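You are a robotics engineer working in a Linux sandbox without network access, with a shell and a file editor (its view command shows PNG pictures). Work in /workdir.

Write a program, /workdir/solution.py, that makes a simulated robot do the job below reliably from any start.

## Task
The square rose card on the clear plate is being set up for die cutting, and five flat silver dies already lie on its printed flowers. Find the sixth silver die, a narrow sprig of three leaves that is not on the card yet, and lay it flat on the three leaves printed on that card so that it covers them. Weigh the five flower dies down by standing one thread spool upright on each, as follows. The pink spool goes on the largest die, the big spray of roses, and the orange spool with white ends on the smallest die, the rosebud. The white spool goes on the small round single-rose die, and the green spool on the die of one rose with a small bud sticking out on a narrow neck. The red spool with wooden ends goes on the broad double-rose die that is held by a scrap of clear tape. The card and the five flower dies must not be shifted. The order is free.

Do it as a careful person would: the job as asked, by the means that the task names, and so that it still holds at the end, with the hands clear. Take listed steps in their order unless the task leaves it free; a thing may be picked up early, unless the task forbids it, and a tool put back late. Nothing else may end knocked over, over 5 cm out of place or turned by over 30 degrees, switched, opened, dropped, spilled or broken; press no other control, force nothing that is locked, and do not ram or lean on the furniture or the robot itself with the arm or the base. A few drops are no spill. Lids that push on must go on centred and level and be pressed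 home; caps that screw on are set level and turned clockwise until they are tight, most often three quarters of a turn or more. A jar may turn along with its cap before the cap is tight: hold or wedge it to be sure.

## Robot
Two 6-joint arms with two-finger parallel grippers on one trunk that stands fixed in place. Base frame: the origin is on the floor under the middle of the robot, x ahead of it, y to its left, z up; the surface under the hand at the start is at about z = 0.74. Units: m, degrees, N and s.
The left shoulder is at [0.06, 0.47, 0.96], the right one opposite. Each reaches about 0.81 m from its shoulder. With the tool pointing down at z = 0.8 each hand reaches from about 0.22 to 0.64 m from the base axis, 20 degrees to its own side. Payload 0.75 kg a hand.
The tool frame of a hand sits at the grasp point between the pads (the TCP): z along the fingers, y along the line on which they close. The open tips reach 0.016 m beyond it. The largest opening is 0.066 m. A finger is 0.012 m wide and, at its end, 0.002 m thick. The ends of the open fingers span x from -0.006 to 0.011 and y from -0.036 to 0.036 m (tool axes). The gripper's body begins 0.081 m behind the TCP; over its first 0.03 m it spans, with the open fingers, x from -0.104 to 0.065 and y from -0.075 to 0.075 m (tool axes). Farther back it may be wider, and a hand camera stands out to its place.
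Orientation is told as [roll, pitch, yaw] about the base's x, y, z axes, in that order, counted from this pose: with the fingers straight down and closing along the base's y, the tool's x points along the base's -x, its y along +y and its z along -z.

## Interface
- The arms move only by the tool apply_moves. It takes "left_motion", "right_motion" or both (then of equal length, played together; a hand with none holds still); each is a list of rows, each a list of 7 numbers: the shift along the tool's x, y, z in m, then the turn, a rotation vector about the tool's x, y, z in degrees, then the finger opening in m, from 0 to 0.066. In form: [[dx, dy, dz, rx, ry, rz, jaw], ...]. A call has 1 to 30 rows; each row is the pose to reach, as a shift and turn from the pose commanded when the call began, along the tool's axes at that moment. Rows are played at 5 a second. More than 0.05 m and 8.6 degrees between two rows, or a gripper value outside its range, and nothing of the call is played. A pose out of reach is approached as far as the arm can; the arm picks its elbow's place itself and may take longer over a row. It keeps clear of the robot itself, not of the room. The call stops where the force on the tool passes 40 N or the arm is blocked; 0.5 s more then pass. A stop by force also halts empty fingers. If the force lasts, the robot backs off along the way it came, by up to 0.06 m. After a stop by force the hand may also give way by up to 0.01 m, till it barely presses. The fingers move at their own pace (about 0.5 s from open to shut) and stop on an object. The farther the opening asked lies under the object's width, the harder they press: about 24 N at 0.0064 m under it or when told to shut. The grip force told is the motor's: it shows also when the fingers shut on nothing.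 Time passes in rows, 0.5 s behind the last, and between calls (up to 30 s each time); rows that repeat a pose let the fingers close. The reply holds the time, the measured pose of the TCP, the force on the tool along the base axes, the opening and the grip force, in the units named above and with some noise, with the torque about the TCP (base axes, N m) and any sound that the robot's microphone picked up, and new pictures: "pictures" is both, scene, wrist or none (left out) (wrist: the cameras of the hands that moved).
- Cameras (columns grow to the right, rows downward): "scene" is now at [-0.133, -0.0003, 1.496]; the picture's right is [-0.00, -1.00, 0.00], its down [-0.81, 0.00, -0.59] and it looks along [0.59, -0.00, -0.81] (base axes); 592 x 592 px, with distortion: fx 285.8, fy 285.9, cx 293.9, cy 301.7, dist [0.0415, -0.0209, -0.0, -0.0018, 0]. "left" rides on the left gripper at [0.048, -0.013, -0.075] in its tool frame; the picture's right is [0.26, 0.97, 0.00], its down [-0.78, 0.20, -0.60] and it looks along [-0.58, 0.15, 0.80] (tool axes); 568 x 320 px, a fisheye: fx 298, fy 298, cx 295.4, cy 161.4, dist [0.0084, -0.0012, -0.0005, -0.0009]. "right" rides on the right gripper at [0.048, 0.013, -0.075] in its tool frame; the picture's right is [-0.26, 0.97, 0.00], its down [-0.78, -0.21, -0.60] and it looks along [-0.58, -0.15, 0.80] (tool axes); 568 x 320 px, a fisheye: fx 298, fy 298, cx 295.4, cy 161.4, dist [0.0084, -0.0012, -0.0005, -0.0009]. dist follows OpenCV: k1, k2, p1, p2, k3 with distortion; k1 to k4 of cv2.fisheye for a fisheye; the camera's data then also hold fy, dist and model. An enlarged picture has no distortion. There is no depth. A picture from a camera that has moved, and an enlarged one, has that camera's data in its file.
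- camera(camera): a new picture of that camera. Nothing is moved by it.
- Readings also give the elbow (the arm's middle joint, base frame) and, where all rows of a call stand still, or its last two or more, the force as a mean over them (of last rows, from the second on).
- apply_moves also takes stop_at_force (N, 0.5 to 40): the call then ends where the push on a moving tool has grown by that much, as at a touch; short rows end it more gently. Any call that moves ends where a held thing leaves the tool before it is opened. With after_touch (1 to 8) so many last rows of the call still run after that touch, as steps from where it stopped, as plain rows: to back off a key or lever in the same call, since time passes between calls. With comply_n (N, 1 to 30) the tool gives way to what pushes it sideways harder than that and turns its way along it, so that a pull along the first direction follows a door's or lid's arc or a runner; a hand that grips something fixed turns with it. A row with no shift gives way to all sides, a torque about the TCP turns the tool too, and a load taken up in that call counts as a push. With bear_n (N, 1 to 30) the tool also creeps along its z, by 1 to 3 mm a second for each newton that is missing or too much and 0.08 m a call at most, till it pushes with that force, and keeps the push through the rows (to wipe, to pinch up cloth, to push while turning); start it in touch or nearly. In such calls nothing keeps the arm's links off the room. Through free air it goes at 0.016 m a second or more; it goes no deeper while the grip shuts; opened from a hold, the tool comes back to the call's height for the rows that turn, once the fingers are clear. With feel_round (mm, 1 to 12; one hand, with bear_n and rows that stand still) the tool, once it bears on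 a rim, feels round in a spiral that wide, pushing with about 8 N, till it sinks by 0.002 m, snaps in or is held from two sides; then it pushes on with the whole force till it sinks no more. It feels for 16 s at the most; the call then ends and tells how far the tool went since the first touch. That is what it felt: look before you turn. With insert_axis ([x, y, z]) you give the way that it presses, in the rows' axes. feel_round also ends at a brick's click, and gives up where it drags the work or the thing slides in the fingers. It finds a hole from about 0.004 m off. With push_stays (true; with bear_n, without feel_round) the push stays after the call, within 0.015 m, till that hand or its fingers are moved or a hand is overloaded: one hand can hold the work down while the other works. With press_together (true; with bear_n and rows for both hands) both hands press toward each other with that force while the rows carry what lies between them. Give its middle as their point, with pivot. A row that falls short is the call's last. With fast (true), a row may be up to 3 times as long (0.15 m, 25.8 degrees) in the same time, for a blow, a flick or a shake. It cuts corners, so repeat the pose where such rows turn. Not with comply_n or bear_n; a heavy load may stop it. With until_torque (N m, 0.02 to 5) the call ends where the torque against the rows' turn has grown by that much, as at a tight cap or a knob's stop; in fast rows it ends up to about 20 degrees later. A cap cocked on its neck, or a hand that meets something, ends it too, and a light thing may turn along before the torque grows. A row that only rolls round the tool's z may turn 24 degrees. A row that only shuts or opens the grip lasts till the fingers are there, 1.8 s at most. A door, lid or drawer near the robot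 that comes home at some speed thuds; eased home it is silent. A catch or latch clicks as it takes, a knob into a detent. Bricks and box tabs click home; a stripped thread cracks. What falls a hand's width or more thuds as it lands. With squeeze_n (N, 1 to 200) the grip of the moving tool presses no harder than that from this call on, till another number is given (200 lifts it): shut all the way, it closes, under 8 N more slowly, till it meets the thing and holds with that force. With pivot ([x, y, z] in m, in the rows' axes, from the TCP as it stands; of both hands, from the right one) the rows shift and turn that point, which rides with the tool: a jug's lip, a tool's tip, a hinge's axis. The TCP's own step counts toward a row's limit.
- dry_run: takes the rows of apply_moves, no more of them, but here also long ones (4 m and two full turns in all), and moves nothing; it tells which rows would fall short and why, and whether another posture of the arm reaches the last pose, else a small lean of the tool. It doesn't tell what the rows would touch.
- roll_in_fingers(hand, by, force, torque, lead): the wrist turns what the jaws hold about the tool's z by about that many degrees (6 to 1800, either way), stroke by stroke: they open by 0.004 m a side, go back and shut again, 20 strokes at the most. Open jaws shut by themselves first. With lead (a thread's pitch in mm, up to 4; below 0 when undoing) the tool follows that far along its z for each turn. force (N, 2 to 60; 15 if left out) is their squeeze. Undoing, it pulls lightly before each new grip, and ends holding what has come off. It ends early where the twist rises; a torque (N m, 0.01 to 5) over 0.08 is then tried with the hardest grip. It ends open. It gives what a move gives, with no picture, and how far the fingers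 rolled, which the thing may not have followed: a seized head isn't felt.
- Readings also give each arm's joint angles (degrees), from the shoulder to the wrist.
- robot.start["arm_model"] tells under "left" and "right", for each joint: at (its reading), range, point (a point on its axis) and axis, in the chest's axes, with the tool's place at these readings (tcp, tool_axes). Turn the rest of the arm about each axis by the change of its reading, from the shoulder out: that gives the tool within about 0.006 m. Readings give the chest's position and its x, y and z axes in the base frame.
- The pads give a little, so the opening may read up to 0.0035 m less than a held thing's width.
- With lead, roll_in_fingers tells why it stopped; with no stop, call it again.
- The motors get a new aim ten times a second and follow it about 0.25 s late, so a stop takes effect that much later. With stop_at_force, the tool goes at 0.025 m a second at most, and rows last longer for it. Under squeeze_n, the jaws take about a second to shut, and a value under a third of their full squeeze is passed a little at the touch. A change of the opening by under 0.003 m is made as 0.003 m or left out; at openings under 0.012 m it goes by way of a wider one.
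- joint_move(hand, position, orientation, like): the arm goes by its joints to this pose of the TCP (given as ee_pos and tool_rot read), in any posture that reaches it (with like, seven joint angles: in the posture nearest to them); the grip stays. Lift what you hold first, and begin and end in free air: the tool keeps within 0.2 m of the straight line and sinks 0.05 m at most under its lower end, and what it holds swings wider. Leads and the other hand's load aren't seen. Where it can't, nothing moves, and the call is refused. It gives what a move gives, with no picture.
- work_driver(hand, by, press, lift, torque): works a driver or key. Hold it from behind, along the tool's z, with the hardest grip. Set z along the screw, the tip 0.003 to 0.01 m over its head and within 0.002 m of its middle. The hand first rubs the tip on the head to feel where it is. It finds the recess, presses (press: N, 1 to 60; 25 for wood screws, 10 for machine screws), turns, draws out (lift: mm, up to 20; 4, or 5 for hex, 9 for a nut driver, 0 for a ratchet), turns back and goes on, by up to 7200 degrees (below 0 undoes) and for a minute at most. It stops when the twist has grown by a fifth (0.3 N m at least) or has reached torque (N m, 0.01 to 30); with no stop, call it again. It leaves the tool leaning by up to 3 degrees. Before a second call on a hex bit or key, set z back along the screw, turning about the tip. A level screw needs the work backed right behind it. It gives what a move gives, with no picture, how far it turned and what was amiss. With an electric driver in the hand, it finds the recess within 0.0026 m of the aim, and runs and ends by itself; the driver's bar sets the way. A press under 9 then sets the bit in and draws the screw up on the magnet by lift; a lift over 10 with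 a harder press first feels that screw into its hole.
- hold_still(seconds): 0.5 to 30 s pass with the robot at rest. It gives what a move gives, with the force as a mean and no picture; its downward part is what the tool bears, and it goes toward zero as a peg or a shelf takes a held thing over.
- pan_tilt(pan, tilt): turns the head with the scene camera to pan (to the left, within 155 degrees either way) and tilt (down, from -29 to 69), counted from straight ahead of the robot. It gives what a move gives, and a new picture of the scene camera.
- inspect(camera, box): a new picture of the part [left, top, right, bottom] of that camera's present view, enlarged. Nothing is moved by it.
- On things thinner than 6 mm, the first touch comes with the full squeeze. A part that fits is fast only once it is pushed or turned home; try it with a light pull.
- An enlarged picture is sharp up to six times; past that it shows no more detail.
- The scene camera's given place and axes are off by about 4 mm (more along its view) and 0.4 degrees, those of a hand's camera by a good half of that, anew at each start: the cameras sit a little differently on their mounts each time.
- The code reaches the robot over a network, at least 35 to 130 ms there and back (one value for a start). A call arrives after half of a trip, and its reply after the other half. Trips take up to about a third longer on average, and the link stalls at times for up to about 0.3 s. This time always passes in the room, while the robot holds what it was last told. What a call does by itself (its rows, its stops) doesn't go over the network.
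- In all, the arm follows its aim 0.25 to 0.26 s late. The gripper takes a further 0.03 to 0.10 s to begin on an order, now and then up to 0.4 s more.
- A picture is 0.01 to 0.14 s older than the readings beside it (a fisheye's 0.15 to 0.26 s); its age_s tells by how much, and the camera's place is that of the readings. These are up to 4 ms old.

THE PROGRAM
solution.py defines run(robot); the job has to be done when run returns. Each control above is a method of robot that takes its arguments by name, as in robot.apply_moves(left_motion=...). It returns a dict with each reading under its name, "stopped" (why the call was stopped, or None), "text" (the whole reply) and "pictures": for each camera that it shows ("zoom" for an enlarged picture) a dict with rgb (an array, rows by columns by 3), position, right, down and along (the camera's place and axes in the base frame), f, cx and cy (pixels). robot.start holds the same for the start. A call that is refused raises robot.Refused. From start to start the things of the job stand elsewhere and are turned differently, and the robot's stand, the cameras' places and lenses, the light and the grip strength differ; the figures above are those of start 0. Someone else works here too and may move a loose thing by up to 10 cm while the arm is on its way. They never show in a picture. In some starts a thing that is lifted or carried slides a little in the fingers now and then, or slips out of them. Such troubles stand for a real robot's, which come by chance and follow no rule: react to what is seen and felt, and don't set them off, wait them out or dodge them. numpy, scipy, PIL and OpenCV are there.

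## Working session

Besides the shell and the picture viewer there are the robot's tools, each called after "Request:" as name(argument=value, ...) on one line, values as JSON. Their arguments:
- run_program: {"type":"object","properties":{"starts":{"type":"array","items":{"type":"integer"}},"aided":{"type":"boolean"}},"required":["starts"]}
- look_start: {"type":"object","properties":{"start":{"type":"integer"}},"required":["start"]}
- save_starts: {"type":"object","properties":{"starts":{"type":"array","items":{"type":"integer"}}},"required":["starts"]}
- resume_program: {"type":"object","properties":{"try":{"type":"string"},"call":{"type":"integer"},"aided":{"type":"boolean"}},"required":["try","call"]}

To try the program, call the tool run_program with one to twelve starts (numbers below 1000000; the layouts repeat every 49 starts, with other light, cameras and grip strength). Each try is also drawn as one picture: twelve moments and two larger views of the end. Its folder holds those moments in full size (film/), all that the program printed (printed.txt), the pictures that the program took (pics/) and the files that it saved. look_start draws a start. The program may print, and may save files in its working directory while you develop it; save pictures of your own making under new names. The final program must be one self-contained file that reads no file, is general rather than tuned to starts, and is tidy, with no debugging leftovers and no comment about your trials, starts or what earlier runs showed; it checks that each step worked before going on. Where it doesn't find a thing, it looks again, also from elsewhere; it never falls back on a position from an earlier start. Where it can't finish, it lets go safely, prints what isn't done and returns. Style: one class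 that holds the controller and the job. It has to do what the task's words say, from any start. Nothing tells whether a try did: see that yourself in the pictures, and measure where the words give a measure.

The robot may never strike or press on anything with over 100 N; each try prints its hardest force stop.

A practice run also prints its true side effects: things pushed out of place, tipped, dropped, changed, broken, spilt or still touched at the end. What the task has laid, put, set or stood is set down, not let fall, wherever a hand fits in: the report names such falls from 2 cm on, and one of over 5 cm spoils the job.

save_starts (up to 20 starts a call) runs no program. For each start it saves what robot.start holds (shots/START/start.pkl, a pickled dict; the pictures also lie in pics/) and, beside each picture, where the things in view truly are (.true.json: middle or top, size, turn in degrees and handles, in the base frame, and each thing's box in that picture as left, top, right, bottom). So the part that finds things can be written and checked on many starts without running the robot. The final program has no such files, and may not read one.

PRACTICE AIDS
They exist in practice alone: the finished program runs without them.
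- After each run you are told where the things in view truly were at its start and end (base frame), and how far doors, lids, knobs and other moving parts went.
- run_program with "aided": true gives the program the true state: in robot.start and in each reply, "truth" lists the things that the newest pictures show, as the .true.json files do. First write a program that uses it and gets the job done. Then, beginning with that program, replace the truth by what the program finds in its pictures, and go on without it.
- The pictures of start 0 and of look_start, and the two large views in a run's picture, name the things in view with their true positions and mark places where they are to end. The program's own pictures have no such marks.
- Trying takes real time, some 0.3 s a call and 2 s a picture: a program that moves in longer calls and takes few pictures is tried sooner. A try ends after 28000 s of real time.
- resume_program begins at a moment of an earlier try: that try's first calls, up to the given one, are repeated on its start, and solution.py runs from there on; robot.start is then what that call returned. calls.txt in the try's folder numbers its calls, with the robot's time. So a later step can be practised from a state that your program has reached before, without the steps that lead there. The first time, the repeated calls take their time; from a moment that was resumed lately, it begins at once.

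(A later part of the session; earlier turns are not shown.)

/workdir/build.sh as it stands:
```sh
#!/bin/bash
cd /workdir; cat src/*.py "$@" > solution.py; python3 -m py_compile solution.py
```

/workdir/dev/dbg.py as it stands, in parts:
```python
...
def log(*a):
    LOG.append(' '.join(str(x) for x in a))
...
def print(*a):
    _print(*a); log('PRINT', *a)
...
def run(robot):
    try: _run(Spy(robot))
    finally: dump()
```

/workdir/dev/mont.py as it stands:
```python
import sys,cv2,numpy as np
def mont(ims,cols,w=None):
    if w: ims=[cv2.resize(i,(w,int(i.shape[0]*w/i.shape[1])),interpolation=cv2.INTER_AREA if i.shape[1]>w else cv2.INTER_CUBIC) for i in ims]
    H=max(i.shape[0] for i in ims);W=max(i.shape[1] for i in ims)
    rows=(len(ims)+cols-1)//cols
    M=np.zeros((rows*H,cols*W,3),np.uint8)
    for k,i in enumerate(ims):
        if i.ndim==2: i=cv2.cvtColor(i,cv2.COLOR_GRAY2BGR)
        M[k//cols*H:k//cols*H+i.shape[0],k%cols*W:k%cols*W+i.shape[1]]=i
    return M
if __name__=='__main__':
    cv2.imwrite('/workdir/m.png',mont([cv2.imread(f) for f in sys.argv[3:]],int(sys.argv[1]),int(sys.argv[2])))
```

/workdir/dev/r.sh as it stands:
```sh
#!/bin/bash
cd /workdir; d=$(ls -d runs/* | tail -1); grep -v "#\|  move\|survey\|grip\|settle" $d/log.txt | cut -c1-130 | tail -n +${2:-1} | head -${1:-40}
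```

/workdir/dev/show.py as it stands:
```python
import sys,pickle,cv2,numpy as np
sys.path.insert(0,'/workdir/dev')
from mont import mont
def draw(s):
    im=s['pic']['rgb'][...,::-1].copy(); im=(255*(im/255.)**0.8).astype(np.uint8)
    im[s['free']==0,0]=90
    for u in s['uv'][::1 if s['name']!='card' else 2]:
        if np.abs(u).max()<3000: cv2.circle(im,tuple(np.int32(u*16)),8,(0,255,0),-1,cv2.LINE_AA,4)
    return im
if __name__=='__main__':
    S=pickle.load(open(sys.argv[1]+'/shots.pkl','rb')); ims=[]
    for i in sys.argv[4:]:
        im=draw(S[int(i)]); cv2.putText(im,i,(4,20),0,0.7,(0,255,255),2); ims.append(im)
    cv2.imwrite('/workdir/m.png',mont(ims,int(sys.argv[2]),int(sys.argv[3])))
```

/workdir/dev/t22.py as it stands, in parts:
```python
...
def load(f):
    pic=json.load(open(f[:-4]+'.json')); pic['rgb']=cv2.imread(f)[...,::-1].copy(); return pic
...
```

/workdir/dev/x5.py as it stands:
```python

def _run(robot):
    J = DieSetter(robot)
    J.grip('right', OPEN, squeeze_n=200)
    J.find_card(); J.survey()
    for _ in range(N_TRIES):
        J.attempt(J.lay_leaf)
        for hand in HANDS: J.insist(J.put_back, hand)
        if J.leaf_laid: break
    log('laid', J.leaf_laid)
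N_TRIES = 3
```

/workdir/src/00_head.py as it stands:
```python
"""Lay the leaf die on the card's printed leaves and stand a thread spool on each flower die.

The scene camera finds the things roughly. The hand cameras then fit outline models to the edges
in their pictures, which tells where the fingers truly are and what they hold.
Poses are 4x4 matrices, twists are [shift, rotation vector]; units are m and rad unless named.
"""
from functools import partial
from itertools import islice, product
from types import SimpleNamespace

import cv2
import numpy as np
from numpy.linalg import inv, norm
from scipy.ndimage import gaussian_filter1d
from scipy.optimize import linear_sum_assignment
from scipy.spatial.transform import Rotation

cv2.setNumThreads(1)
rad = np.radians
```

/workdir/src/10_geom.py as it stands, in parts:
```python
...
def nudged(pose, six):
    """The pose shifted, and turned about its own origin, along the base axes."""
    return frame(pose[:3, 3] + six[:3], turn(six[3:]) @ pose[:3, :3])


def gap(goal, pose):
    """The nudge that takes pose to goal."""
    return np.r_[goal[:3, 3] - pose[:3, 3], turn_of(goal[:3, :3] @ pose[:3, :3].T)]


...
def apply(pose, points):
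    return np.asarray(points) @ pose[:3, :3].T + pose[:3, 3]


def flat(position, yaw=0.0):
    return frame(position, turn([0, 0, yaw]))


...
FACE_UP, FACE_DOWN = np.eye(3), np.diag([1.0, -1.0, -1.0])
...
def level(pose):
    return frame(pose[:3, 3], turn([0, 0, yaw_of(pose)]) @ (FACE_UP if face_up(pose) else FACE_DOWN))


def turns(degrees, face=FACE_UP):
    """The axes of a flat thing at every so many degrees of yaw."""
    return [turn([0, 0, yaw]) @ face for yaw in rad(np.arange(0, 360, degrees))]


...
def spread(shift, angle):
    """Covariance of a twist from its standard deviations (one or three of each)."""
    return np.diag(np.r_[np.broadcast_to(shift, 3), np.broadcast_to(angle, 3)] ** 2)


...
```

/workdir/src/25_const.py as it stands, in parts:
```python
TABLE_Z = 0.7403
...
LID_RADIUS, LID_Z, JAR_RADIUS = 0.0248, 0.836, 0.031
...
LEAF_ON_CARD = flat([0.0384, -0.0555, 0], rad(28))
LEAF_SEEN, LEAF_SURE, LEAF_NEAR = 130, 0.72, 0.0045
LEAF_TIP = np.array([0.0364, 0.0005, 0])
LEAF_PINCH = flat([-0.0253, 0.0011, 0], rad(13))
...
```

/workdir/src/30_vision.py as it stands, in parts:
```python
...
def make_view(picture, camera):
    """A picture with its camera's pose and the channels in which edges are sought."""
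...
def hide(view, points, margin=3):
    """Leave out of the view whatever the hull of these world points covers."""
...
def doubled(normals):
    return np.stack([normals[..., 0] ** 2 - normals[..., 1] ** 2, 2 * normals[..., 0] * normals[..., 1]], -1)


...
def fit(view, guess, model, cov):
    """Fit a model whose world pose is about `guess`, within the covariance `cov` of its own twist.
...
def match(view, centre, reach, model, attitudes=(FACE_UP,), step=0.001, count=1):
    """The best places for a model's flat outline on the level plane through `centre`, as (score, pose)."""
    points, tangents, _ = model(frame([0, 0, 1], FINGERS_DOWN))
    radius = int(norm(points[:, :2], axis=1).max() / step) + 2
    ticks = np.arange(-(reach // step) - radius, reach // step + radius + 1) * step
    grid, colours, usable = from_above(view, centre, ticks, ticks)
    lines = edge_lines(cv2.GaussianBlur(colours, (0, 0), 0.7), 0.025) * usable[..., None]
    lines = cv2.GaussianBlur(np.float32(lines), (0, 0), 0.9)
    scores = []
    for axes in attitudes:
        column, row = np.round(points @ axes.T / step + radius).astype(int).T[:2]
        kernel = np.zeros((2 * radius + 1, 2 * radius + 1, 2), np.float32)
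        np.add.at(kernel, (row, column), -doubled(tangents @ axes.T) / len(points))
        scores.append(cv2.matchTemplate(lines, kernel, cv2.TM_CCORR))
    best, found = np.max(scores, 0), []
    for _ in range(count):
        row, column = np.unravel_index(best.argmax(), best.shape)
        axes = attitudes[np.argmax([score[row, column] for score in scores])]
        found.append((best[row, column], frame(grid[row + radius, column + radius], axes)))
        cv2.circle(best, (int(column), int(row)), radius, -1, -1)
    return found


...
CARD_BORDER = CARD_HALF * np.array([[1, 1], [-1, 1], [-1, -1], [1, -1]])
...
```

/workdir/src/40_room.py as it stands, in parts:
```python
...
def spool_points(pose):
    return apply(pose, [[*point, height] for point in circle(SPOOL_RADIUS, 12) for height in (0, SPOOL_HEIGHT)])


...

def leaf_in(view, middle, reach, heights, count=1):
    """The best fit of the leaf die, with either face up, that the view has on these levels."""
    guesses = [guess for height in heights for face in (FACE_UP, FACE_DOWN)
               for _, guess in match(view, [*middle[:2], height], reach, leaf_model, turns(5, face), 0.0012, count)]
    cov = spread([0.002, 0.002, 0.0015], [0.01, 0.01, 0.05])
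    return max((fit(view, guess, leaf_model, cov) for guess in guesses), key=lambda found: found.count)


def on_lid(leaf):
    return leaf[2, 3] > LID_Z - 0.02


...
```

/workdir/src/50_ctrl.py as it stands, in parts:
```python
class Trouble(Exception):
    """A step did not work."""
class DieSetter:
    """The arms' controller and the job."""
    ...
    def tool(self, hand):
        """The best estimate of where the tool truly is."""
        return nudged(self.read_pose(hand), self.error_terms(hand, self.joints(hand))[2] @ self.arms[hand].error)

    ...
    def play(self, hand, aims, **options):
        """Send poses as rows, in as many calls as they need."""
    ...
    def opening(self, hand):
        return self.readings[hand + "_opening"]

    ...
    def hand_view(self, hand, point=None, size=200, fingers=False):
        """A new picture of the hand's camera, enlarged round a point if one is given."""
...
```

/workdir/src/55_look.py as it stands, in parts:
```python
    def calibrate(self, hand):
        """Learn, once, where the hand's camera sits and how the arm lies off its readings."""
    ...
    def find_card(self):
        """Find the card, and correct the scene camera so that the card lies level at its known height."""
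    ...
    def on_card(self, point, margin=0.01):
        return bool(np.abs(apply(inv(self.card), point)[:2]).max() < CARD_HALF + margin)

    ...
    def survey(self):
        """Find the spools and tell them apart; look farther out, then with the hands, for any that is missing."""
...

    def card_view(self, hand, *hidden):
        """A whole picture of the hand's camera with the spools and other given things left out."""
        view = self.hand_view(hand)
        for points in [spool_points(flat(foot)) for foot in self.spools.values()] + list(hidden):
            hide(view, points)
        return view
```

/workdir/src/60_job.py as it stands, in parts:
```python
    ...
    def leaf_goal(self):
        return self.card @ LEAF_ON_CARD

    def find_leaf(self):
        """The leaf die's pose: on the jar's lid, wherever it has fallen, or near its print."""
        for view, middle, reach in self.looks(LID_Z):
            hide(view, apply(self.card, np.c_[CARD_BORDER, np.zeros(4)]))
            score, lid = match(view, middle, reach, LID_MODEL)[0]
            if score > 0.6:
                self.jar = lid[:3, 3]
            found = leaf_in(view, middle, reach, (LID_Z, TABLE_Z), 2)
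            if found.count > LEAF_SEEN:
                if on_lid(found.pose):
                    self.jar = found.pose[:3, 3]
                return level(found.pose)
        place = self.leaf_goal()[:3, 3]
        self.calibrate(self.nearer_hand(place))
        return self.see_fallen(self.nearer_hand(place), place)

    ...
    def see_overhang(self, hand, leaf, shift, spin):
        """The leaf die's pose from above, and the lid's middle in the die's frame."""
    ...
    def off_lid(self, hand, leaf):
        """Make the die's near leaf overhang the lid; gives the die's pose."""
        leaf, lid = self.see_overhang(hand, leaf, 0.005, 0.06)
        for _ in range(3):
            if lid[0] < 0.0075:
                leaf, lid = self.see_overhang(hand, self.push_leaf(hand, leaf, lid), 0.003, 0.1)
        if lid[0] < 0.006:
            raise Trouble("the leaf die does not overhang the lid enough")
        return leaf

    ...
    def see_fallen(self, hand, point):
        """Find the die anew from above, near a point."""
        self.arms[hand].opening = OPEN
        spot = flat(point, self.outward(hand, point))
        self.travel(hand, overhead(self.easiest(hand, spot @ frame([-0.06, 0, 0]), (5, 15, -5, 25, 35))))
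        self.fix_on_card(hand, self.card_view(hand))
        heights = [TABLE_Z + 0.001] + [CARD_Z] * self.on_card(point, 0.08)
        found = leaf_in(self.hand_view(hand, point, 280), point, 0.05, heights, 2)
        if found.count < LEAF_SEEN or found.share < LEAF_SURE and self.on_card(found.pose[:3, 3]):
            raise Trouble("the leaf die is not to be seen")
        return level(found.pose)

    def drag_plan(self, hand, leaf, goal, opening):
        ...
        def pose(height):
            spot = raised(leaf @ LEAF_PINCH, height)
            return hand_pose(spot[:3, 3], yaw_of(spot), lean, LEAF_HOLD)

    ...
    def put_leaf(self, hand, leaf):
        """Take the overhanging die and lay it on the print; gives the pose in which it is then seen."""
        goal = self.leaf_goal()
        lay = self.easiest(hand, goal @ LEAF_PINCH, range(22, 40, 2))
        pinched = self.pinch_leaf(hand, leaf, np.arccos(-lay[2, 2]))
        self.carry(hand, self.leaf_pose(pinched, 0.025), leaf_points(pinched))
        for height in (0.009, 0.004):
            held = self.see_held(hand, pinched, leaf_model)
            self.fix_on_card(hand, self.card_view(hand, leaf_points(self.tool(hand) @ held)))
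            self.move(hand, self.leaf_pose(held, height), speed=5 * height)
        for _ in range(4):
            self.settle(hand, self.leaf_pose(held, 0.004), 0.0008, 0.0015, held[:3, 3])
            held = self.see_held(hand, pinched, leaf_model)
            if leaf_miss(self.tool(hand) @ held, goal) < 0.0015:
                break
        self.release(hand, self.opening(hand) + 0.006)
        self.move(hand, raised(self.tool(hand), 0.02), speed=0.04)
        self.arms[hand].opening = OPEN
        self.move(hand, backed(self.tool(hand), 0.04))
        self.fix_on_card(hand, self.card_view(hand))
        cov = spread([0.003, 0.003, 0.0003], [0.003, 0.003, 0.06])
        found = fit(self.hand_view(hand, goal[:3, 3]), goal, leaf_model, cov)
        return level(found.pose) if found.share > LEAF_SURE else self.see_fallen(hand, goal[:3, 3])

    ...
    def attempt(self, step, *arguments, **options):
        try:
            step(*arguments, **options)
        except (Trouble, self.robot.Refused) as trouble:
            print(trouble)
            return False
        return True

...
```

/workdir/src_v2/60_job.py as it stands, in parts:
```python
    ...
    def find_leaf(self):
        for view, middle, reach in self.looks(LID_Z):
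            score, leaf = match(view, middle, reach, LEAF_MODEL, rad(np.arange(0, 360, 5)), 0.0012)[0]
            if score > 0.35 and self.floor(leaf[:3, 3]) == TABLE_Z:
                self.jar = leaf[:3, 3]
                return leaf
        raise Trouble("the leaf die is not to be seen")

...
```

Request:
resume_program(try="025_start7", call=47, aided=true)

```text
start 7: the program ran to its end; ended at 225 s after 92 calls; force stops 0; side effects: none; picture: runs/054_start7/film.png
truly, at the start (base frame, m): leaf trio die middle [0.471, -0.251, 0.837], turned -90.0 degrees; leaves printed on the pink topper top [0.475, -0.056, 0.746], turned -92.0 degrees; thread spool middle [0.283, 0.24, 0.762], turned 115.0 degrees; rose spray die middle [0.42, 0.021, 0.746], turned -92.0 degrees; thread spool middle [0.277, -0.088, 0.762], turned 132.0 degrees; rose and bud die middle [0.394, -0.038, 0.746], turned -92.0 degrees; thread spool middle [0.283, 0.156, 0.762], turned -16.0 degrees; double rose die middle [0.478, 0.043, 0.746], turned -92.0 degrees; thread spool middle [0.344, 0.209, 0.762], turned -29.0 degrees; single rose die middle [0.49, -0.014, 0.746], turned -92.0 degrees; thread spool middle [0.275, -0.02, 0.762], turned -174.0 degrees; rosebud die middle [0.442, -0.048, 0.746], turned -92.0 degrees; bead jar lid middle [0.47, -0.25, 0.829], turned -90.0 degrees; lamp head middle [0.577, 0.163, 1.196], turned to -0.0 degrees (shut 0.0, open 60.0); bead jar middle [0.47, -0.25, 0.786], turned -90.0 degrees; brown non-stick liner middle [0.424, 0.034, 0.74], turned -90.0 degrees
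truly, at the end (base frame, m): leaf trio die middle [0.475, -0.056, 0.746], turned -93.0 degrees; leaves printed on the pink topper top [0.475, -0.056, 0.746], turned -92.0 degrees; thread spool middle [0.283, 0.24, 0.762], turned 115.0 degrees; rose spray die middle [0.42, 0.021, 0.746], turned -92.0 degrees; thread spool middle [0.277, -0.088, 0.762], turned 132.0 degrees; rose and bud die middle [0.394, -0.038, 0.746], turned -92.0 degrees; thread spool middle [0.283, 0.156, 0.762], turned -16.0 degrees; double rose die middle [0.478, 0.043, 0.746], turned -92.0 degrees; thread spool middle [0.344, 0.209, 0.762], turned -29.0 degrees; single rose die middle [0.49, -0.014, 0.746], turned -92.0 degrees; thread spool middle [0.275, -0.02, 0.762], turned -174.0 degrees; rosebud die middle [0.442, -0.048, 0.746], turned -92.0 degrees; pink rose topper card middle [0.439, 0.001, 0.746], turned -92.0 degrees; scored cutting plate middle [0.418, 0.001, 0.744], turned -91.0 degrees; pink silicone mat middle [0.458, 0.012, 0.741], turned -90.0 degrees; brown non-stick liner middle [0.424, 0.034, 0.74], turned -90.0 degrees
truly, parts that move: lamp head turns from 0 (shut) to 60 (open) degrees: -0 at the start, -0 to -0 on the way, -0 at the end
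```

```bash
cd /workdir; dev/r.sh 90 | grep -v "TRUE leaf"; grep "TRUE leaf" $(ls -d runs/* | tail -1)/log.txt | tail -12
```

```text
find_edge c18 t90 (np.float64(0.3452288300119176),) -0.3256472735422192
see_fallen c21 t92 [ 332.1 -258.2  742.1] yaw 10 True
see_fallen c33 t123 [ 350.5 -280.6  742.1] yaw 55 True
see_fallen c41 t142 [ 350.  -277.6  742.1] yaw 62 True
see_fallen c49 t160 [ 350.1 -275.7  741.9] yaw 66 True
see_fallen c54 t172 [ 350.  -275.6  742.3] yaw 66 True
see_fallen c65 t191 [ 350.9 -315.6  743.4] yaw 67 True
  see_held c75 t206 [-18.8  -6.7  20.4] [-21.8  -0.9 -53. ] 0.0123
  see_held c77 t213 [-19.6  -6.9  21.6] [-21.5   0.7 -53.1] 0.0123
  see_held c80 t216 [-20.  -7.  22.] [-21.7   0.1 -53. ] 0.0123
  see_held c84 t219 [-20.4  -7.1  22.4] [-21.7   0.4 -53. ] 0.0123
  release c85 t221 ('right', 0.0183) 0.0183
laid True
      TRUE leaf trio die (0.346, -0.288, 0.74, -53.0, 1)
      TRUE leaf trio die (0.346, -0.288, 0.74, -53.0, 0)
      TRUE leaf trio die (0.351, -0.322, 0.74, -52.0, 0)
      TRUE leaf trio die (0.348, -0.328, 0.74, -52.0, 0)
      TRUE leaf trio die (0.347, -0.328, 0.74, -52.0, 0)
      TRUE leaf trio die (0.347, -0.328, 0.741, -52.0, 0)
      TRUE leaf trio die (0.348, -0.33, 0.753, -52.0, 1)
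      TRUE leaf trio die (0.474, -0.059, 0.776, -92.0, 1)
      TRUE leaf trio die (0.475, -0.055, 0.761, -92.0, 1)
      TRUE leaf trio die (0.475, -0.055, 0.757, -92.0, 1)
      TRUE leaf trio die (0.475, -0.056, 0.756, -93.0, 1)
      TRUE leaf trio die (0.475, -0.056, 0.746, -93.0, 0)
```

Request:
resume_program(try="036_start9", call=80, aided=true)

```text
start 9: the program ran to its end; ended at 384 s after 129 calls; force stops 0; side effects: none; picture: runs/055_start9/film.png
truly, at the start (base frame, m): leaf trio die middle [0.521, -0.251, 0.837], turned -90.0 degrees; leaves printed on the pink topper top [0.525, -0.056, 0.746], turned -92.0 degrees; thread spool middle [0.309, 0.158, 0.762], turned -41.0 degrees; rose spray die middle [0.47, 0.021, 0.746], turned -92.0 degrees; thread spool middle [0.311, -0.162, 0.762], turned 131.0 degrees; rose and bud die middle [0.444, -0.038, 0.746], turned -92.0 degrees; thread spool middle [0.331, 0.089, 0.762], turned 56.0 degrees; double rose die middle [0.528, 0.043, 0.746], turned -92.0 degrees; thread spool middle [0.369, 0.201, 0.762], turned -88.0 degrees; single rose die middle [0.54, -0.014, 0.746], turned -92.0 degrees; thread spool middle [0.304, -0.014, 0.762], turned 78.0 degrees; rosebud die middle [0.492, -0.048, 0.746], turned -92.0 degrees; lamp head middle [0.627, 0.163, 1.196], turned to -0.0 degrees (shut 0.0, open 60.0); brown non-stick liner middle [0.474, 0.034, 0.74], turned -90.0 degrees; scored cutting plate middle [0.468, 0.001, 0.744], turned -91.0 degrees; pink rose topper card middle [0.489, 0.001, 0.746], turned -92.0 degrees
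truly, at the end (base frame, m): leaf trio die middle [0.339, -0.244, 0.74], turned -40.0 degrees; leaves printed on the pink topper top [0.525, -0.056, 0.746], turned -92.0 degrees; thread spool middle [0.309, 0.158, 0.762], turned -41.0 degrees; rose spray die middle [0.47, 0.021, 0.746], turned -92.0 degrees; thread spool middle [0.311, -0.162, 0.762], turned 130.0 degrees; rose and bud die middle [0.444, -0.038, 0.746], turned -92.0 degrees; thread spool middle [0.331, 0.089, 0.762], turned 56.0 degrees; double rose die middle [0.528, 0.043, 0.746], turned -92.0 degrees; thread spool middle [0.369, 0.201, 0.762], turned -88.0 degrees; single rose die middle [0.54, -0.014, 0.746], turned -92.0 degrees; thread spool middle [0.304, -0.014, 0.762], turned 78.0 degrees; rosebud die middle [0.492, -0.048, 0.746], turned -92.0 degrees; lamp switch middle [0.661, 0.258, 0.786], turned to 9.0 degrees (shut -9.0, open 9.0); white task lamp middle [0.688, 0.273, 0.975], turned -52.0 degrees; clear grid ruler middle [0.585, 0.374, 0.741], turned 23.0 degrees; low-tack tape piece middle [0.545, 0.059, 0.746], turned -90.0 degrees
truly, parts that move: lamp head turns from 0 (shut) to 60 (open) degrees: -0 at the start, -0 to -0 on the way, -0 at the end; lamp switch turns from -9 (shut) to 9 (open) degrees: 9 at the start, 9 to 9 on the way, 9 at the end
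the leaf die is not where it was seen
the leaf die is not to be seen
```

```bash
cd /workdir; dev/r.sh 130 | grep -v "TRUE leaf"; grep "TRUE leaf" $(ls -d runs/* | tail -1)/log.txt | tail -1
```

```text
find_edge c19 t161 (np.float64(0.3832273630808565),) -0.3263031795915148
see_fallen c22 t164 [ 455.2 -172.   738.9] yaw 166 False
see_fallen c31 t182 [ 417.1 -225.4  740.6] yaw 164 False
see_fallen c40 t198 [ 386.  -273.   741.1] yaw 161 False
see_fallen c52 t226 [ 389.6 -273.3  741.6] yaw 117 False
see_fallen c62 t243 [ 384.6 -274.7  741.6] yaw 102 False
see_fallen c67 t255 [ 384.6 -274.6  741.5] yaw 102 False
see_fallen c78 t273 [ 385.6 -317.6  741.3] yaw 100 False
  see_held c94 t297 [-18.    5.5  27.7] [31.7  2.3 47.7] 0.0124
  release c98 t315 ('right', 0.024) 0.0245
find_edge c103 t333 (np.float64(0.3832273630808565),) -0.3263031795915148
see_fallen c106 t342 [ 396.6 -294.4  741.4] yaw 76 True
PRINT the leaf die is not where it was seen
find_edge c123 t381 (np.float64(0.3832273630808565),) -0.3263031795915148
PRINT the leaf die is not to be seen
laid False
      TRUE leaf trio die (0.339, -0.244, 0.74, -40.0, 0)
```

```bash
cd /workdir; sed -n '/see_fallen c106/,$p' runs/055_start9/log.txt | cut -c1-140 | grep -v "leaf 0.[12]" | head -50
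```

```text
see_fallen c106 t342 [ 396.6 -294.4  741.4] yaw 76 True
      TRUE leaf trio die (0.346, -0.25, 0.74, -40.0, 0)
  move c107 t347 r to [ 403.1 -295.5  779.6] miss [-0.1 -0.9  1.2] h-14 l6
      TRUE leaf trio die (0.339, -0.244, 0.74, -40.0, 0)
   #87 leaf 0.07 n18 d [-0.  -0.4  0.3] [0.  0.  1.8] at [ 396.9 -294.5  741.6] yaw 78.1 tilt 0.0
PRINT the leaf die is not where it was seen
  move c109 t351 r to [ 320.  -366.5 1000. ] miss [ 0.3 -0.  -1.2] h31 l0
   #88 leaf 0.44 n115 d [-4.  -1.2  1.2] [ 0.  -0.  -1.1] at [ 205.5 -230.3  837.2] yaw 93.9 tilt 0.1
   #90 leaf 0.41 n108 d [-1.1 -3.4 -1.5] [ 0.   0.  11.5] at [ 207.4 -221.7  837.5] yaw -101.5 tilt 180.0
   #97 leaf 0.47 n123 d [ 1.1  0.1 -0.2] [-0.1 -0.1 -1.2] at [524.8 201.6 835.8] yaw 128.8 tilt 0.1
   #99 leaf 0.44 n114 d [-4.8 -0.6  0.7] [-0.1 -0.1  2.9] at [531.3 196.4 835.3] yaw -52.9 tilt 179.9
   #103 leaf 0.54 n141 d [ 0.7 -0.5 -0.2] [-0.2 -0.   0.1] at [606.8 249.6 740.5] yaw -65.1 tilt 179.8
  move c112 t365 l to [ 319.4  367.  1004.5] miss [0. 0. 0.] h-30 l1
  move c114 t370 l to [443.9  44.8 886.7] miss [-1.8  0.6 -0.7] h-48 l20
  grip c115 t371 ('left', 0.03) 0.0301
   #104 other 1.00 n84 d [-1.7  1.3  0.4] [-0.1 -0.   0.2] at [447.6  43.5 887.8] yaw 131.6 tilt 159.9
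  grip c117 t373 ('left', 0.066) 0.066
   #105 other 1.00 n84 d [-1.8  1.4  0.5] [-0.  -0.1  0.3] at [447.8  43.4 887.6] yaw 131.6 tilt 159.6
   #106 card 0.80 n859 d [ 14.8 -16.6   6.1] [-2.2 -2.4  2.5] at [492.4 -10.4 751.8] yaw 0.7 tilt 3.3
  move c120 t377 l to [423.   30.1 849.6] miss [-0.3 -0.8 -0.7] h-23 l30
   #107 card 0.82 n742 d [-2.9 -4.1  0.1] [-0.4 -0.2 -0.3] at [475.2   2.7 745.8] yaw -2.1 tilt 0.5
  move c122 t381 l to [ 320.   366.7 1000. ] miss [-1.2  0.2 -0.7] h-31 l0
find_edge c123 t381 (np.float64(0.3832273630808565),) -0.3263031795915148
  move c124 t384 l to [547.4 273.5 890. ] miss [-0.9 -0.9  0.8] h-22 l5
   #108 card 0.81 n492 d [ 5.7 -0.1 -2.2] [ 0.5 -0.1  0.2] at [483.9   6.4 743.5] yaw -1.6 tilt 0.5
   #112 leaf 0.33 n86 d [-0.8  0.6 -0.2] [0.1 0.2 0.4] at [655.7 289.4 741.5] yaw 39.6 tilt 179.8
PRINT the leaf die is not to be seen
laid False
```

```bash
cd /workdir; grep "#\(8[89]\|9[0-5]\) " runs/055_start9/log.txt | cut -c1-120; python3 dev/show.py runs/055_start9 2 700 88 103; grep -h "^   #.* leaf" runs/0{39,40,49}*/log.txt | awk '$4>0.56 && $NF<3' | grep -v "at \[.* 7[4-9][0-9]\.\?[0-9]*\]" | head -0; python3 - <<'E'
import pickle,glob
o=[]
for d in sorted(glob.glob('/workdir/runs/039*')+glob.glob('/workdir/runs/04[09]*')):
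    S=[s for s in pickle.load(open(d+'/shots.pkl','rb')) if s['name']=='leaf' and s['scene']]
    v=sorted([s['share'] for s in S])[::-1]; o.append('%.2f/%.2f'%(v[0],v[1]))
print(' '.join(o))
E
```

```text
   #88 leaf 0.44 n115 d [-4.  -1.2  1.2] [ 0.  -0.  -1.1] at [ 205.5 -230.3  837.2] yaw 93.9 tilt 0.1
   #90 leaf 0.41 n108 d [-1.1 -3.4 -1.5] [ 0.   0.  11.5] at [ 207.4 -221.7  837.5] yaw -101.5 tilt 180.0
0.89/0.65 0.96/0.60 0.92/0.68 0.96/0.63 0.97/0.61 0.89/0.43 0.89/0.68 0.94/0.40 0.90/0.50 0.97/0.62 0.93/0.56 0.92/0.32 0.89/0.49 0.96/0.36 0.94/0.38 0.93/0.41 0.94/0.62 0.92/0.40 0.90/0.42 0.93/0.32 0.94/0.62 0.95/0.71 0.95/0.50 0.94/0.61 0.95/0.59 0.87/0.41 0.88/0.69 0.89/0.39 0.95/0.67 0.94/0.40 0.94/0.66 0.90/0.39 0.96/0.71 0.92/0.59
```

View /workdir/m.png

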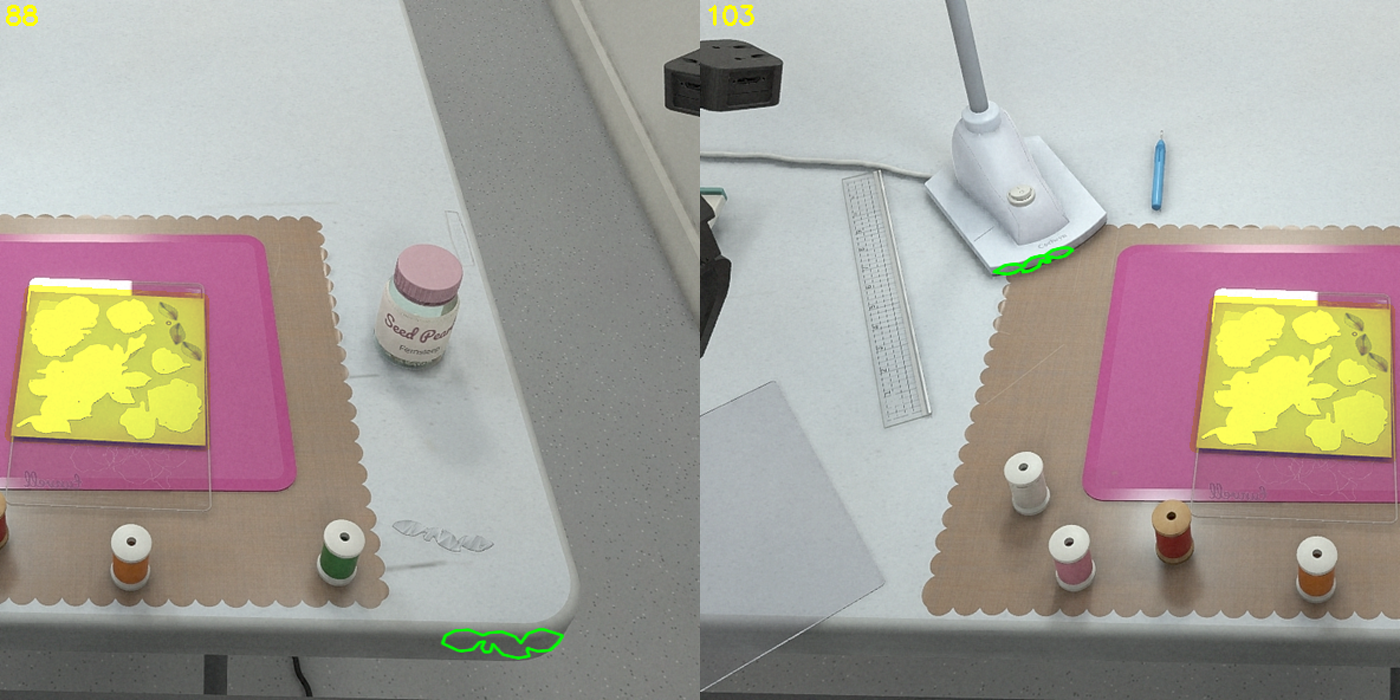

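```bash
cd /workdir; cat > dev/cand.py <<'E'
import sys,pickle,time
exec(''.join(open('/workdir/src/'+f).read() for f in ('00_head.py','10_geom.py','20_shapes.py','25_const.py','30_vision.py')))
for d in ('055_start9','054_start7','052_start7'):
    S=pickle.load(open('/workdir/runs/%s/shots.pkl'%d,'rb'))
    seen=set()
    for i,s in enumerate(S):
        if s['name']=='leaf' and s['scene'] and s['pic']['rgb'].tobytes()[:3000] not in seen:
            seen.add(s['pic']['rgb'].tobytes()[:3000])
            v=make_view(s['pic'],s['camera']); v.free=s['free']; t=time.time()
            o=[]
            for face in (FACE_UP,FACE_DOWN):
                for k,(sc,g) in enumerate(match(v,[0.42,-0.17 if s['camera'][1,2]<0 else 0.19,TABLE_Z],0.24,leaf_model,turns(5,face),0.0012,8)):
                    r=fit(v,g,leaf_model,spread([0.002, 0.002, 0.0015], [0.01, 0.01, 0.05])); o.append((r.share*(r.count>130),k,sc,r.pose[:2,3]*1000))
            o.sort(key=lambda x:-x[0])
            print(d,i,' | '.join('%.2f k%d sc%.2f (%.0f,%.0f)'%(a,k,sc,*p) for a,k,sc,p in o[:3]),'%.1fs'%(time.time()-t))
E
python3 dev/cand.py
```

```text
055_start9 10 0.53 k2 sc0.32 (626,36) | 0.00 k0 sc0.37 (261,15) | 0.00 k1 sc0.34 (261,-25) 4.7s
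055_start9 51 0.53 k2 sc0.33 (626,40) | 0.00 k0 sc0.38 (261,15) | 0.00 k1 sc0.34 (261,-27) 4.5s
055_start9 74 0.53 k2 sc0.33 (626,37) | 0.00 k0 sc0.37 (262,16) | 0.00 k1 sc0.36 (261,-24) 4.5s
055_start9 88 0.53 k2 sc0.32 (626,40) | 0.00 k0 sc0.37 (261,16) | 0.00 k1 sc0.35 (261,-24) 4.8s
055_start9 96 0.54 k1 sc0.38 (607,250) | 0.00 k0 sc0.40 (617,231) | 0.00 k1 sc0.38 (260,185) 4.6s
054_start7 10 0.97 k0 sc0.53 (332,-264) | 0.51 k7 sc0.31 (588,39) | 0.50 k7 sc0.30 (335,-263) 4.7s
054_start7 45 0.97 k0 sc0.56 (350,-282) | 0.54 k6 sc0.33 (351,-279) | 0.50 k7 sc0.31 (588,40) 4.6s
052_start7 10 0.97 k0 sc0.53 (332,-264) | 0.50 k7 sc0.30 (335,-263) | 0.00 k1 sc0.36 (228,-151) 4.6s
052_start7 39 0.95 k0 sc0.56 (348,-283) | 0.53 k7 sc0.31 (589,26) | 0.00 k1 sc0.37 (228,-152) 4.7s
052_start7 60 0.93 k0 sc0.45 (348,-316) | 0.53 k7 sc0.32 (589,26) | 0.52 k6 sc0.32 (318,22) 4.4s
052_start7 79 0.98 k0 sc0.54 (344,-281) | 0.53 k7 sc0.32 (589,27) | 0.00 k1 sc0.37 (228,-153) 4.5s
052_start7 100 0.94 k0 sc0.46 (343,-317) | 0.00 k1 sc0.37 (228,-135) | 0.00 k2 sc0.36 (226,-22) 4.5s
052_start7 119 0.97 k0 sc0.56 (345,-279) | 0.52 k7 sc0.32 (346,-276) | 0.00 k1 sc0.36 (228,-151) 4.5s
```

```bash
cd /workdir; sed -i "s/-0.17 if s\['camera'\]\[1,2\]<0 else 0.19/0.19 if i==96 else -0.17/; s/for d in ('055_start9','054_start7','052_start7')/for d in ('055_start9',)/" dev/cand.py; python3 dev/cand.py; sed -i 's/(0, 0), 0.7), 0.025) \* usable/(0, 0), 0.7), 0.012) * usable/' src/30_vision.py; python3 dev/cand.py;  sed -i 's/(0, 0), 0.7), 0.012) \* usable/(0, 0), 0.7), 0.025) * usable/' src/30_vision.py
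```

```text
055_start9 10 0.86 k0 sc0.46 (454,-177) | 0.53 k6 sc0.32 (626,36) | 0.00 k0 sc0.37 (262,-135) 4.5s
055_start9 51 0.98 k0 sc0.53 (384,-281) | 0.53 k7 sc0.33 (626,40) | 0.51 k2 sc0.36 (383,-279) 4.4s
055_start9 74 0.90 k0 sc0.43 (395,-301) | 0.53 k7 sc0.33 (626,37) | 0.00 k1 sc0.37 (262,-137) 4.4s
055_start9 88 0.53 k6 sc0.32 (626,40) | 0.00 k0 sc0.37 (262,-136) | 0.00 k1 sc0.37 (261,16) 4.3s
055_start9 96 0.54 k1 sc0.38 (607,250) | 0.00 k0 sc0.40 (617,231) | 0.00 k1 sc0.38 (260,185) 4.5s
055_start9 10 0.86 k0 sc0.54 (454,-177) | 0.52 k6 sc0.38 (626,37) | 0.00 k0 sc0.43 (254,-262) 4.4s
055_start9 51 0.98 k0 sc0.58 (384,-281) | 0.53 k6 sc0.39 (626,40) | 0.51 k3 sc0.41 (383,-279) 4.4s
055_start9 74 0.90 k0 sc0.49 (395,-301) | 0.53 k6 sc0.39 (626,37) | 0.00 k1 sc0.44 (254,-262) 4.5s
055_start9 88 0.53 k6 sc0.39 (626,40) | 0.00 k0 sc0.43 (262,-136) | 0.00 k1 sc0.42 (261,15) 4.5s
055_start9 96 0.54 k2 sc0.41 (606,250) | 0.00 k0 sc0.44 (617,231) | 0.00 k1 sc0.43 (260,185) 4.6s
```

```bash
cd /workdir; python3 - <<'E'
def rep(a,b,cnt=1):
    global s
    assert s.count(a)>=1,a
    s=s.replace(a,b)
s=open('src/30_vision.py').read()
rep('''        np.add.at(kernel, (row, column), -doubled(tangents @ axes.T) / len(points))
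''','''        directions = doubled(tangents @ axes.T)
        # Without its mean direction, a long outline is not drawn to straight edges.
        np.add.at(kernel, (row, column), (directions.mean(0) - directions) / len(points))
''')
open('src/30_vision.py','w').write(s)
E
python3 dev/cand.py; sed -i 's/(0, 0), 0.7), 0.025) \* usable/(0, 0), 0.7), 0.012) * usable/' src/30_vision.py; python3 dev/cand.py;  sed -i 's/(0, 0), 0.7), 0.012) \* usable/(0, 0), 0.7), 0.025) * usable/' src/30_vision.py
```

```text
055_start9 10 0.86 k0 sc0.31 (454,-177) | 0.00 k0 sc0.25 (306,-151) | 0.00 k1 sc0.22 (296,-4) 4.4s
055_start9 51 0.98 k0 sc0.38 (384,-281) | 0.51 k1 sc0.25 (383,-279) | 0.00 k0 sc0.26 (305,-152) 4.5s
055_start9 74 0.90 k0 sc0.29 (395,-301) | 0.00 k1 sc0.25 (305,-152) | 0.00 k2 sc0.23 (297,-3) 4.7s
055_start9 88 0.90 k5 sc0.17 (331,-238) | 0.50 k4 sc0.17 (335,-188) | 0.00 k0 sc0.24 (305,-152) 4.6s
055_start9 96 0.52 k0 sc0.23 (305,98) | 0.00 k1 sc0.22 (280,-25) | 0.00 k2 sc0.21 (345,188) 4.5s
055_start9 10 0.86 k0 sc0.37 (454,-177) | 0.00 k0 sc0.28 (306,-151) | 0.00 k1 sc0.24 (280,-26) 4.6s
055_start9 51 0.98 k0 sc0.42 (384,-281) | 0.51 k1 sc0.28 (383,-279) | 0.00 k0 sc0.29 (305,-152) 4.4s
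055_start9 74 0.90 k0 sc0.33 (395,-301) | 0.00 k1 sc0.28 (305,-152) | 0.00 k2 sc0.25 (297,-3) 4.3s
055_start9 88 0.90 k3 sc0.23 (331,-238) | 0.50 k4 sc0.22 (335,-188) | 0.00 k0 sc0.26 (305,-152) 4.4s
055_start9 96 0.53 k0 sc0.26 (305,98) | 0.00 k1 sc0.26 (299,-5) | 0.00 k2 sc0.24 (345,188) 4.6s
```

```bash
cd /workdir; python3 - <<'E'
def rep(a,b,cnt=1):
    global s
    assert s.count(a)>=1,a
    s=s.replace(a,b)
s=open('src/40_room.py').read()
a=s.index("def leaf_in("); b=s.index("def on_lid(")
s=s[:a]+'''def leaf_in(view, middle, reach, heights, share):
    """The leaf die's pose, with either face up, if the view shows that share of its outline on one of these levels."""
    guesses = [guess for height in heights for face in (FACE_UP, FACE_DOWN)
               for _, guess in match(view, [*middle[:2], height], reach, leaf_model, turns(5, face), 0.0012, 4)]
    cov = spread([0.002, 0.002, 0.0015], [0.01, 0.01, 0.05])
    found = max((fit(view, guess, leaf_model, cov) for guess in guesses), key=lambda found: found.count)
    return level(found.pose) if found.share > share and found.count > 110 else None


'''+s[b:]
open('src/40_room.py','w').write(s)
s=open('src/25_const.py').read()
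rep("LEAF_SEEN, LEAF_SURE, LEAF_NEAR = 130, 0.72, 0.0045\n","""LEAF_NEAR = 0.0045
# The share of the leaf die's outline that has to show: more on the card, whose print resembles it.
LEAF_SEEN, LEAF_SEEN_ON_CARD = 0.6, 0.72
""")
open('src/25_const.py','w').write(s)
s=open('src/60_job.py').read()
rep('''            hide(view, apply(self.card, np.c_[CARD_BORDER, np.zeros(4)]))
''','''            hide(view, apply(self.card, np.c_[CARD_BORDER, np.zeros(4)]))
            self.hide_spools(view)
''')
rep('''            found = leaf_in(view, middle, reach, (LID_Z, TABLE_Z), 2)
            if found.count > LEAF_SEEN:
                if on_lid(found.pose):
                    self.jar = found.pose[:3, 3]
                return level(found.pose)
''','''            leaf = leaf_in(view, middle, reach, (LID_Z, TABLE_Z), LEAF_SEEN)
            if leaf is not None:
                return leaf
''')
rep('''        found = leaf_in(self.hand_view(hand, point, 280), point, 0.05, heights, 2)
        if found.count < LEAF_SEEN or found.share < LEAF_SURE and self.on_card(found.pose[:3, 3]):
            raise Trouble("the leaf die is not to be seen")
        return level(found.pose)
''','''        share = LEAF_SEEN_ON_CARD if self.on_card(point, 0.03) else LEAF_SEEN
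        leaf = leaf_in(self.hand_view(hand, point, 280), point, 0.05, heights, share)
        if leaf is None:
            raise Trouble("the leaf die is not to be seen")
        return leaf
''')
rep("found.share > LEAF_SURE","found.share > LEAF_SEEN_ON_CARD")
rep('''        leaf, lid = self.see_overhang(hand, leaf, 0.005, 0.06)
''','''        self.jar = leaf[:3, 3]
        leaf, lid = self.see_overhang(hand, leaf, 0.005, 0.06)
''')
open('src/60_job.py','w').write(s)
s=open('src/55_look.py').read()
rep('''    def card_view(self, hand, *hidden):
        """A whole picture of the hand's camera with the spools and other given things left out."""
        view = self.hand_view(hand)
        for points in [spool_points(flat(foot)) for foot in self.spools.values()] + list(hidden):
            hide(view, points)
        return view
''','''    def hide_spools(self, view):
        for foot in self.spools.values():
            hide(view, spool_points(flat(foot)))

    def card_view(self, hand, load=None):
        """A whole picture of the hand's camera with the spools, and a load given by its points, left out."""
        view = self.hand_view(hand)
        self.hide_spools(view)
        if load is not None:
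            hide(view, load)
        return view
''')
open('src/55_look.py','w').write(s)
E
./build.sh dev/dbg.py dev/x5.py
```

```text
(no output)
```

Request:
resume_program(try="055_start9", call=189, aided=true)

```text
start 9: the program ran to its end; ended at 490 s after 88 calls; force stops 0; side effects: none; picture: runs/056_start9/film.png
truly, at the start (base frame, m): leaf trio die middle [0.521, -0.251, 0.837], turned -90.0 degrees; leaves printed on the pink topper top [0.525, -0.056, 0.746], turned -92.0 degrees; thread spool middle [0.309, 0.158, 0.762], turned -41.0 degrees; rose spray die middle [0.47, 0.021, 0.746], turned -92.0 degrees; thread spool middle [0.311, -0.162, 0.762], turned 131.0 degrees; rose and bud die middle [0.444, -0.038, 0.746], turned -92.0 degrees; thread spool middle [0.331, 0.089, 0.762], turned 56.0 degrees; double rose die middle [0.528, 0.043, 0.746], turned -92.0 degrees; thread spool middle [0.369, 0.201, 0.762], turned -88.0 degrees; single rose die middle [0.54, -0.014, 0.746], turned -92.0 degrees; thread spool middle [0.304, -0.014, 0.762], turned 78.0 degrees; rosebud die middle [0.492, -0.048, 0.746], turned -92.0 degrees; lamp head middle [0.627, 0.163, 1.196], turned to -0.0 degrees (shut 0.0, open 60.0); brown non-stick liner middle [0.474, 0.034, 0.74], turned -90.0 degrees; scored cutting plate middle [0.468, 0.001, 0.744], turned -91.0 degrees; pink rose topper card middle [0.489, 0.001, 0.746], turned -92.0 degrees
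truly, at the end (base frame, m): leaf trio die middle [0.524, -0.057, 0.746], turned -92.0 degrees; leaves printed on the pink topper top [0.525, -0.056, 0.746], turned -92.0 degrees; thread spool middle [0.309, 0.158, 0.762], turned -41.0 degrees; rose spray die middle [0.47, 0.021, 0.746], turned -92.0 degrees; thread spool middle [0.311, -0.162, 0.762], turned 130.0 degrees; rose and bud die middle [0.444, -0.038, 0.746], turned -92.0 degrees; thread spool middle [0.331, 0.089, 0.762], turned 56.0 degrees; double rose die middle [0.528, 0.043, 0.746], turned -92.0 degrees; thread spool middle [0.369, 0.201, 0.762], turned -88.0 degrees; single rose die middle [0.54, -0.014, 0.746], turned -92.0 degrees; thread spool middle [0.304, -0.014, 0.762], turned 78.0 degrees; rosebud die middle [0.492, -0.048, 0.746], turned -92.0 degrees; pink rose topper card middle [0.489, 0.001, 0.746], turned -92.0 degrees; scored cutting plate middle [0.468, 0.001, 0.744], turned -91.0 degrees; pink silicone mat middle [0.508, 0.013, 0.741], turned -90.0 degrees; brown non-stick liner middle [0.474, 0.034, 0.74], turned -90.0 degrees
truly, parts that move: lamp head turns from 0 (shut) to 60 (open) degrees: -0 at the start, -0 to -0 on the way, -0 at the end
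the leaf die is not where it was seen
```

```bash
cd /workdir; dev/r.sh 130 | grep -v "TRUE leaf"; grep "TRUE leaf" $(ls -d runs/* | tail -1)/log.txt | tail -1; head -3 runs/055_start9/calls.txt; tail -1 runs/055_start9/calls.txt
```

```text
find_edge c19 t373 (np.float64(0.3832295261459304),) -0.3263041295608041
see_fallen c22 t375 [ 390.1 -299.1  741.4] yaw 76 True
PRINT the leaf die is not where it was seen
find_edge c27 t386 (np.float64(0.3832295261459304),) -0.3263041295608041
see_fallen c30 t396 [ 331.9 -237.6  740.1] yaw 79 True
see_fallen c41 t419 [ 382.8 -277.   741.2] yaw 75 True
see_fallen c46 t432 [ 382.5 -277.   741.1] yaw 75 True
see_fallen c58 t452 [ 383.  -320.4  742.9] yaw 75 True
  see_held c69 t470 [-20.2  -7.5  21.3] [-20.2  -0.2 -53.6] 0.0124
  see_held c71 t475 [-19.8  -7.4  20.8] [-20.2  -0.3 -53.6] 0.0124
  see_held c74 t478 [-20.3  -7.5  21.6] [-20.   -0.3 -53.7] 0.0124
  see_held c80 t484 [-20.4  -7.5  21.7] [-20.2   0.4 -53.6] 0.0124
  release c81 t486 ('right', 0.0184) 0.0183
laid True
      TRUE leaf trio die (0.524, -0.057, 0.746, -92.0, 0)
1 1.2 s apply_moves
2 2.1 s joint_move
3 5.3 s apply_moves
209 384.2 s inspect
```

```bash
cd /workdir; cat > dev/x11.py <<'E'

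# injected faults: the n-th carry ends in a fault
FAULTS = {1: 'blind', 3: 'blind', 4: 'slip', 6: 'slipend', 9: 'slip'}
_carry, COUNT = DieSetter.carry, [0]
def carry(self, hand, goal, load):
    COUNT[0] += 1; fault = FAULTS.get(COUNT[0]); log('CARRY', COUNT[0], fault)
    if fault == 'slip':
        start = self.tool(hand); goal = nudged(start, gap(goal, start) * 0.35)
    _carry(self, hand, goal, load)
    if fault == 'blind': raise Trouble('injected: not seen')
    if fault:
        arm = self.arms[hand]; arm.opening = 0.032; self.play(hand, [arm.command] * 2); arm.opening = 0.0; self.play(hand, [arm.command] * 4)
        self.readings['stopped'] = 'injected: the held thing left the tool'; log('opening after slip', self.opening(hand))
        raise Trouble('injected slip')
DieSetter.carry = carry
def _run(robot):
    J = DieSetter(robot)
    J.find_card(); J.survey(); J.calibrate('right')
    log('bare print gives a die:', J.attempt(J.see_fallen, 'right', J.leaf_goal()[:3, 3]))
    J.run()
E
./build.sh dev/dbg.py dev/x11.py
```

```text
(no output)
```

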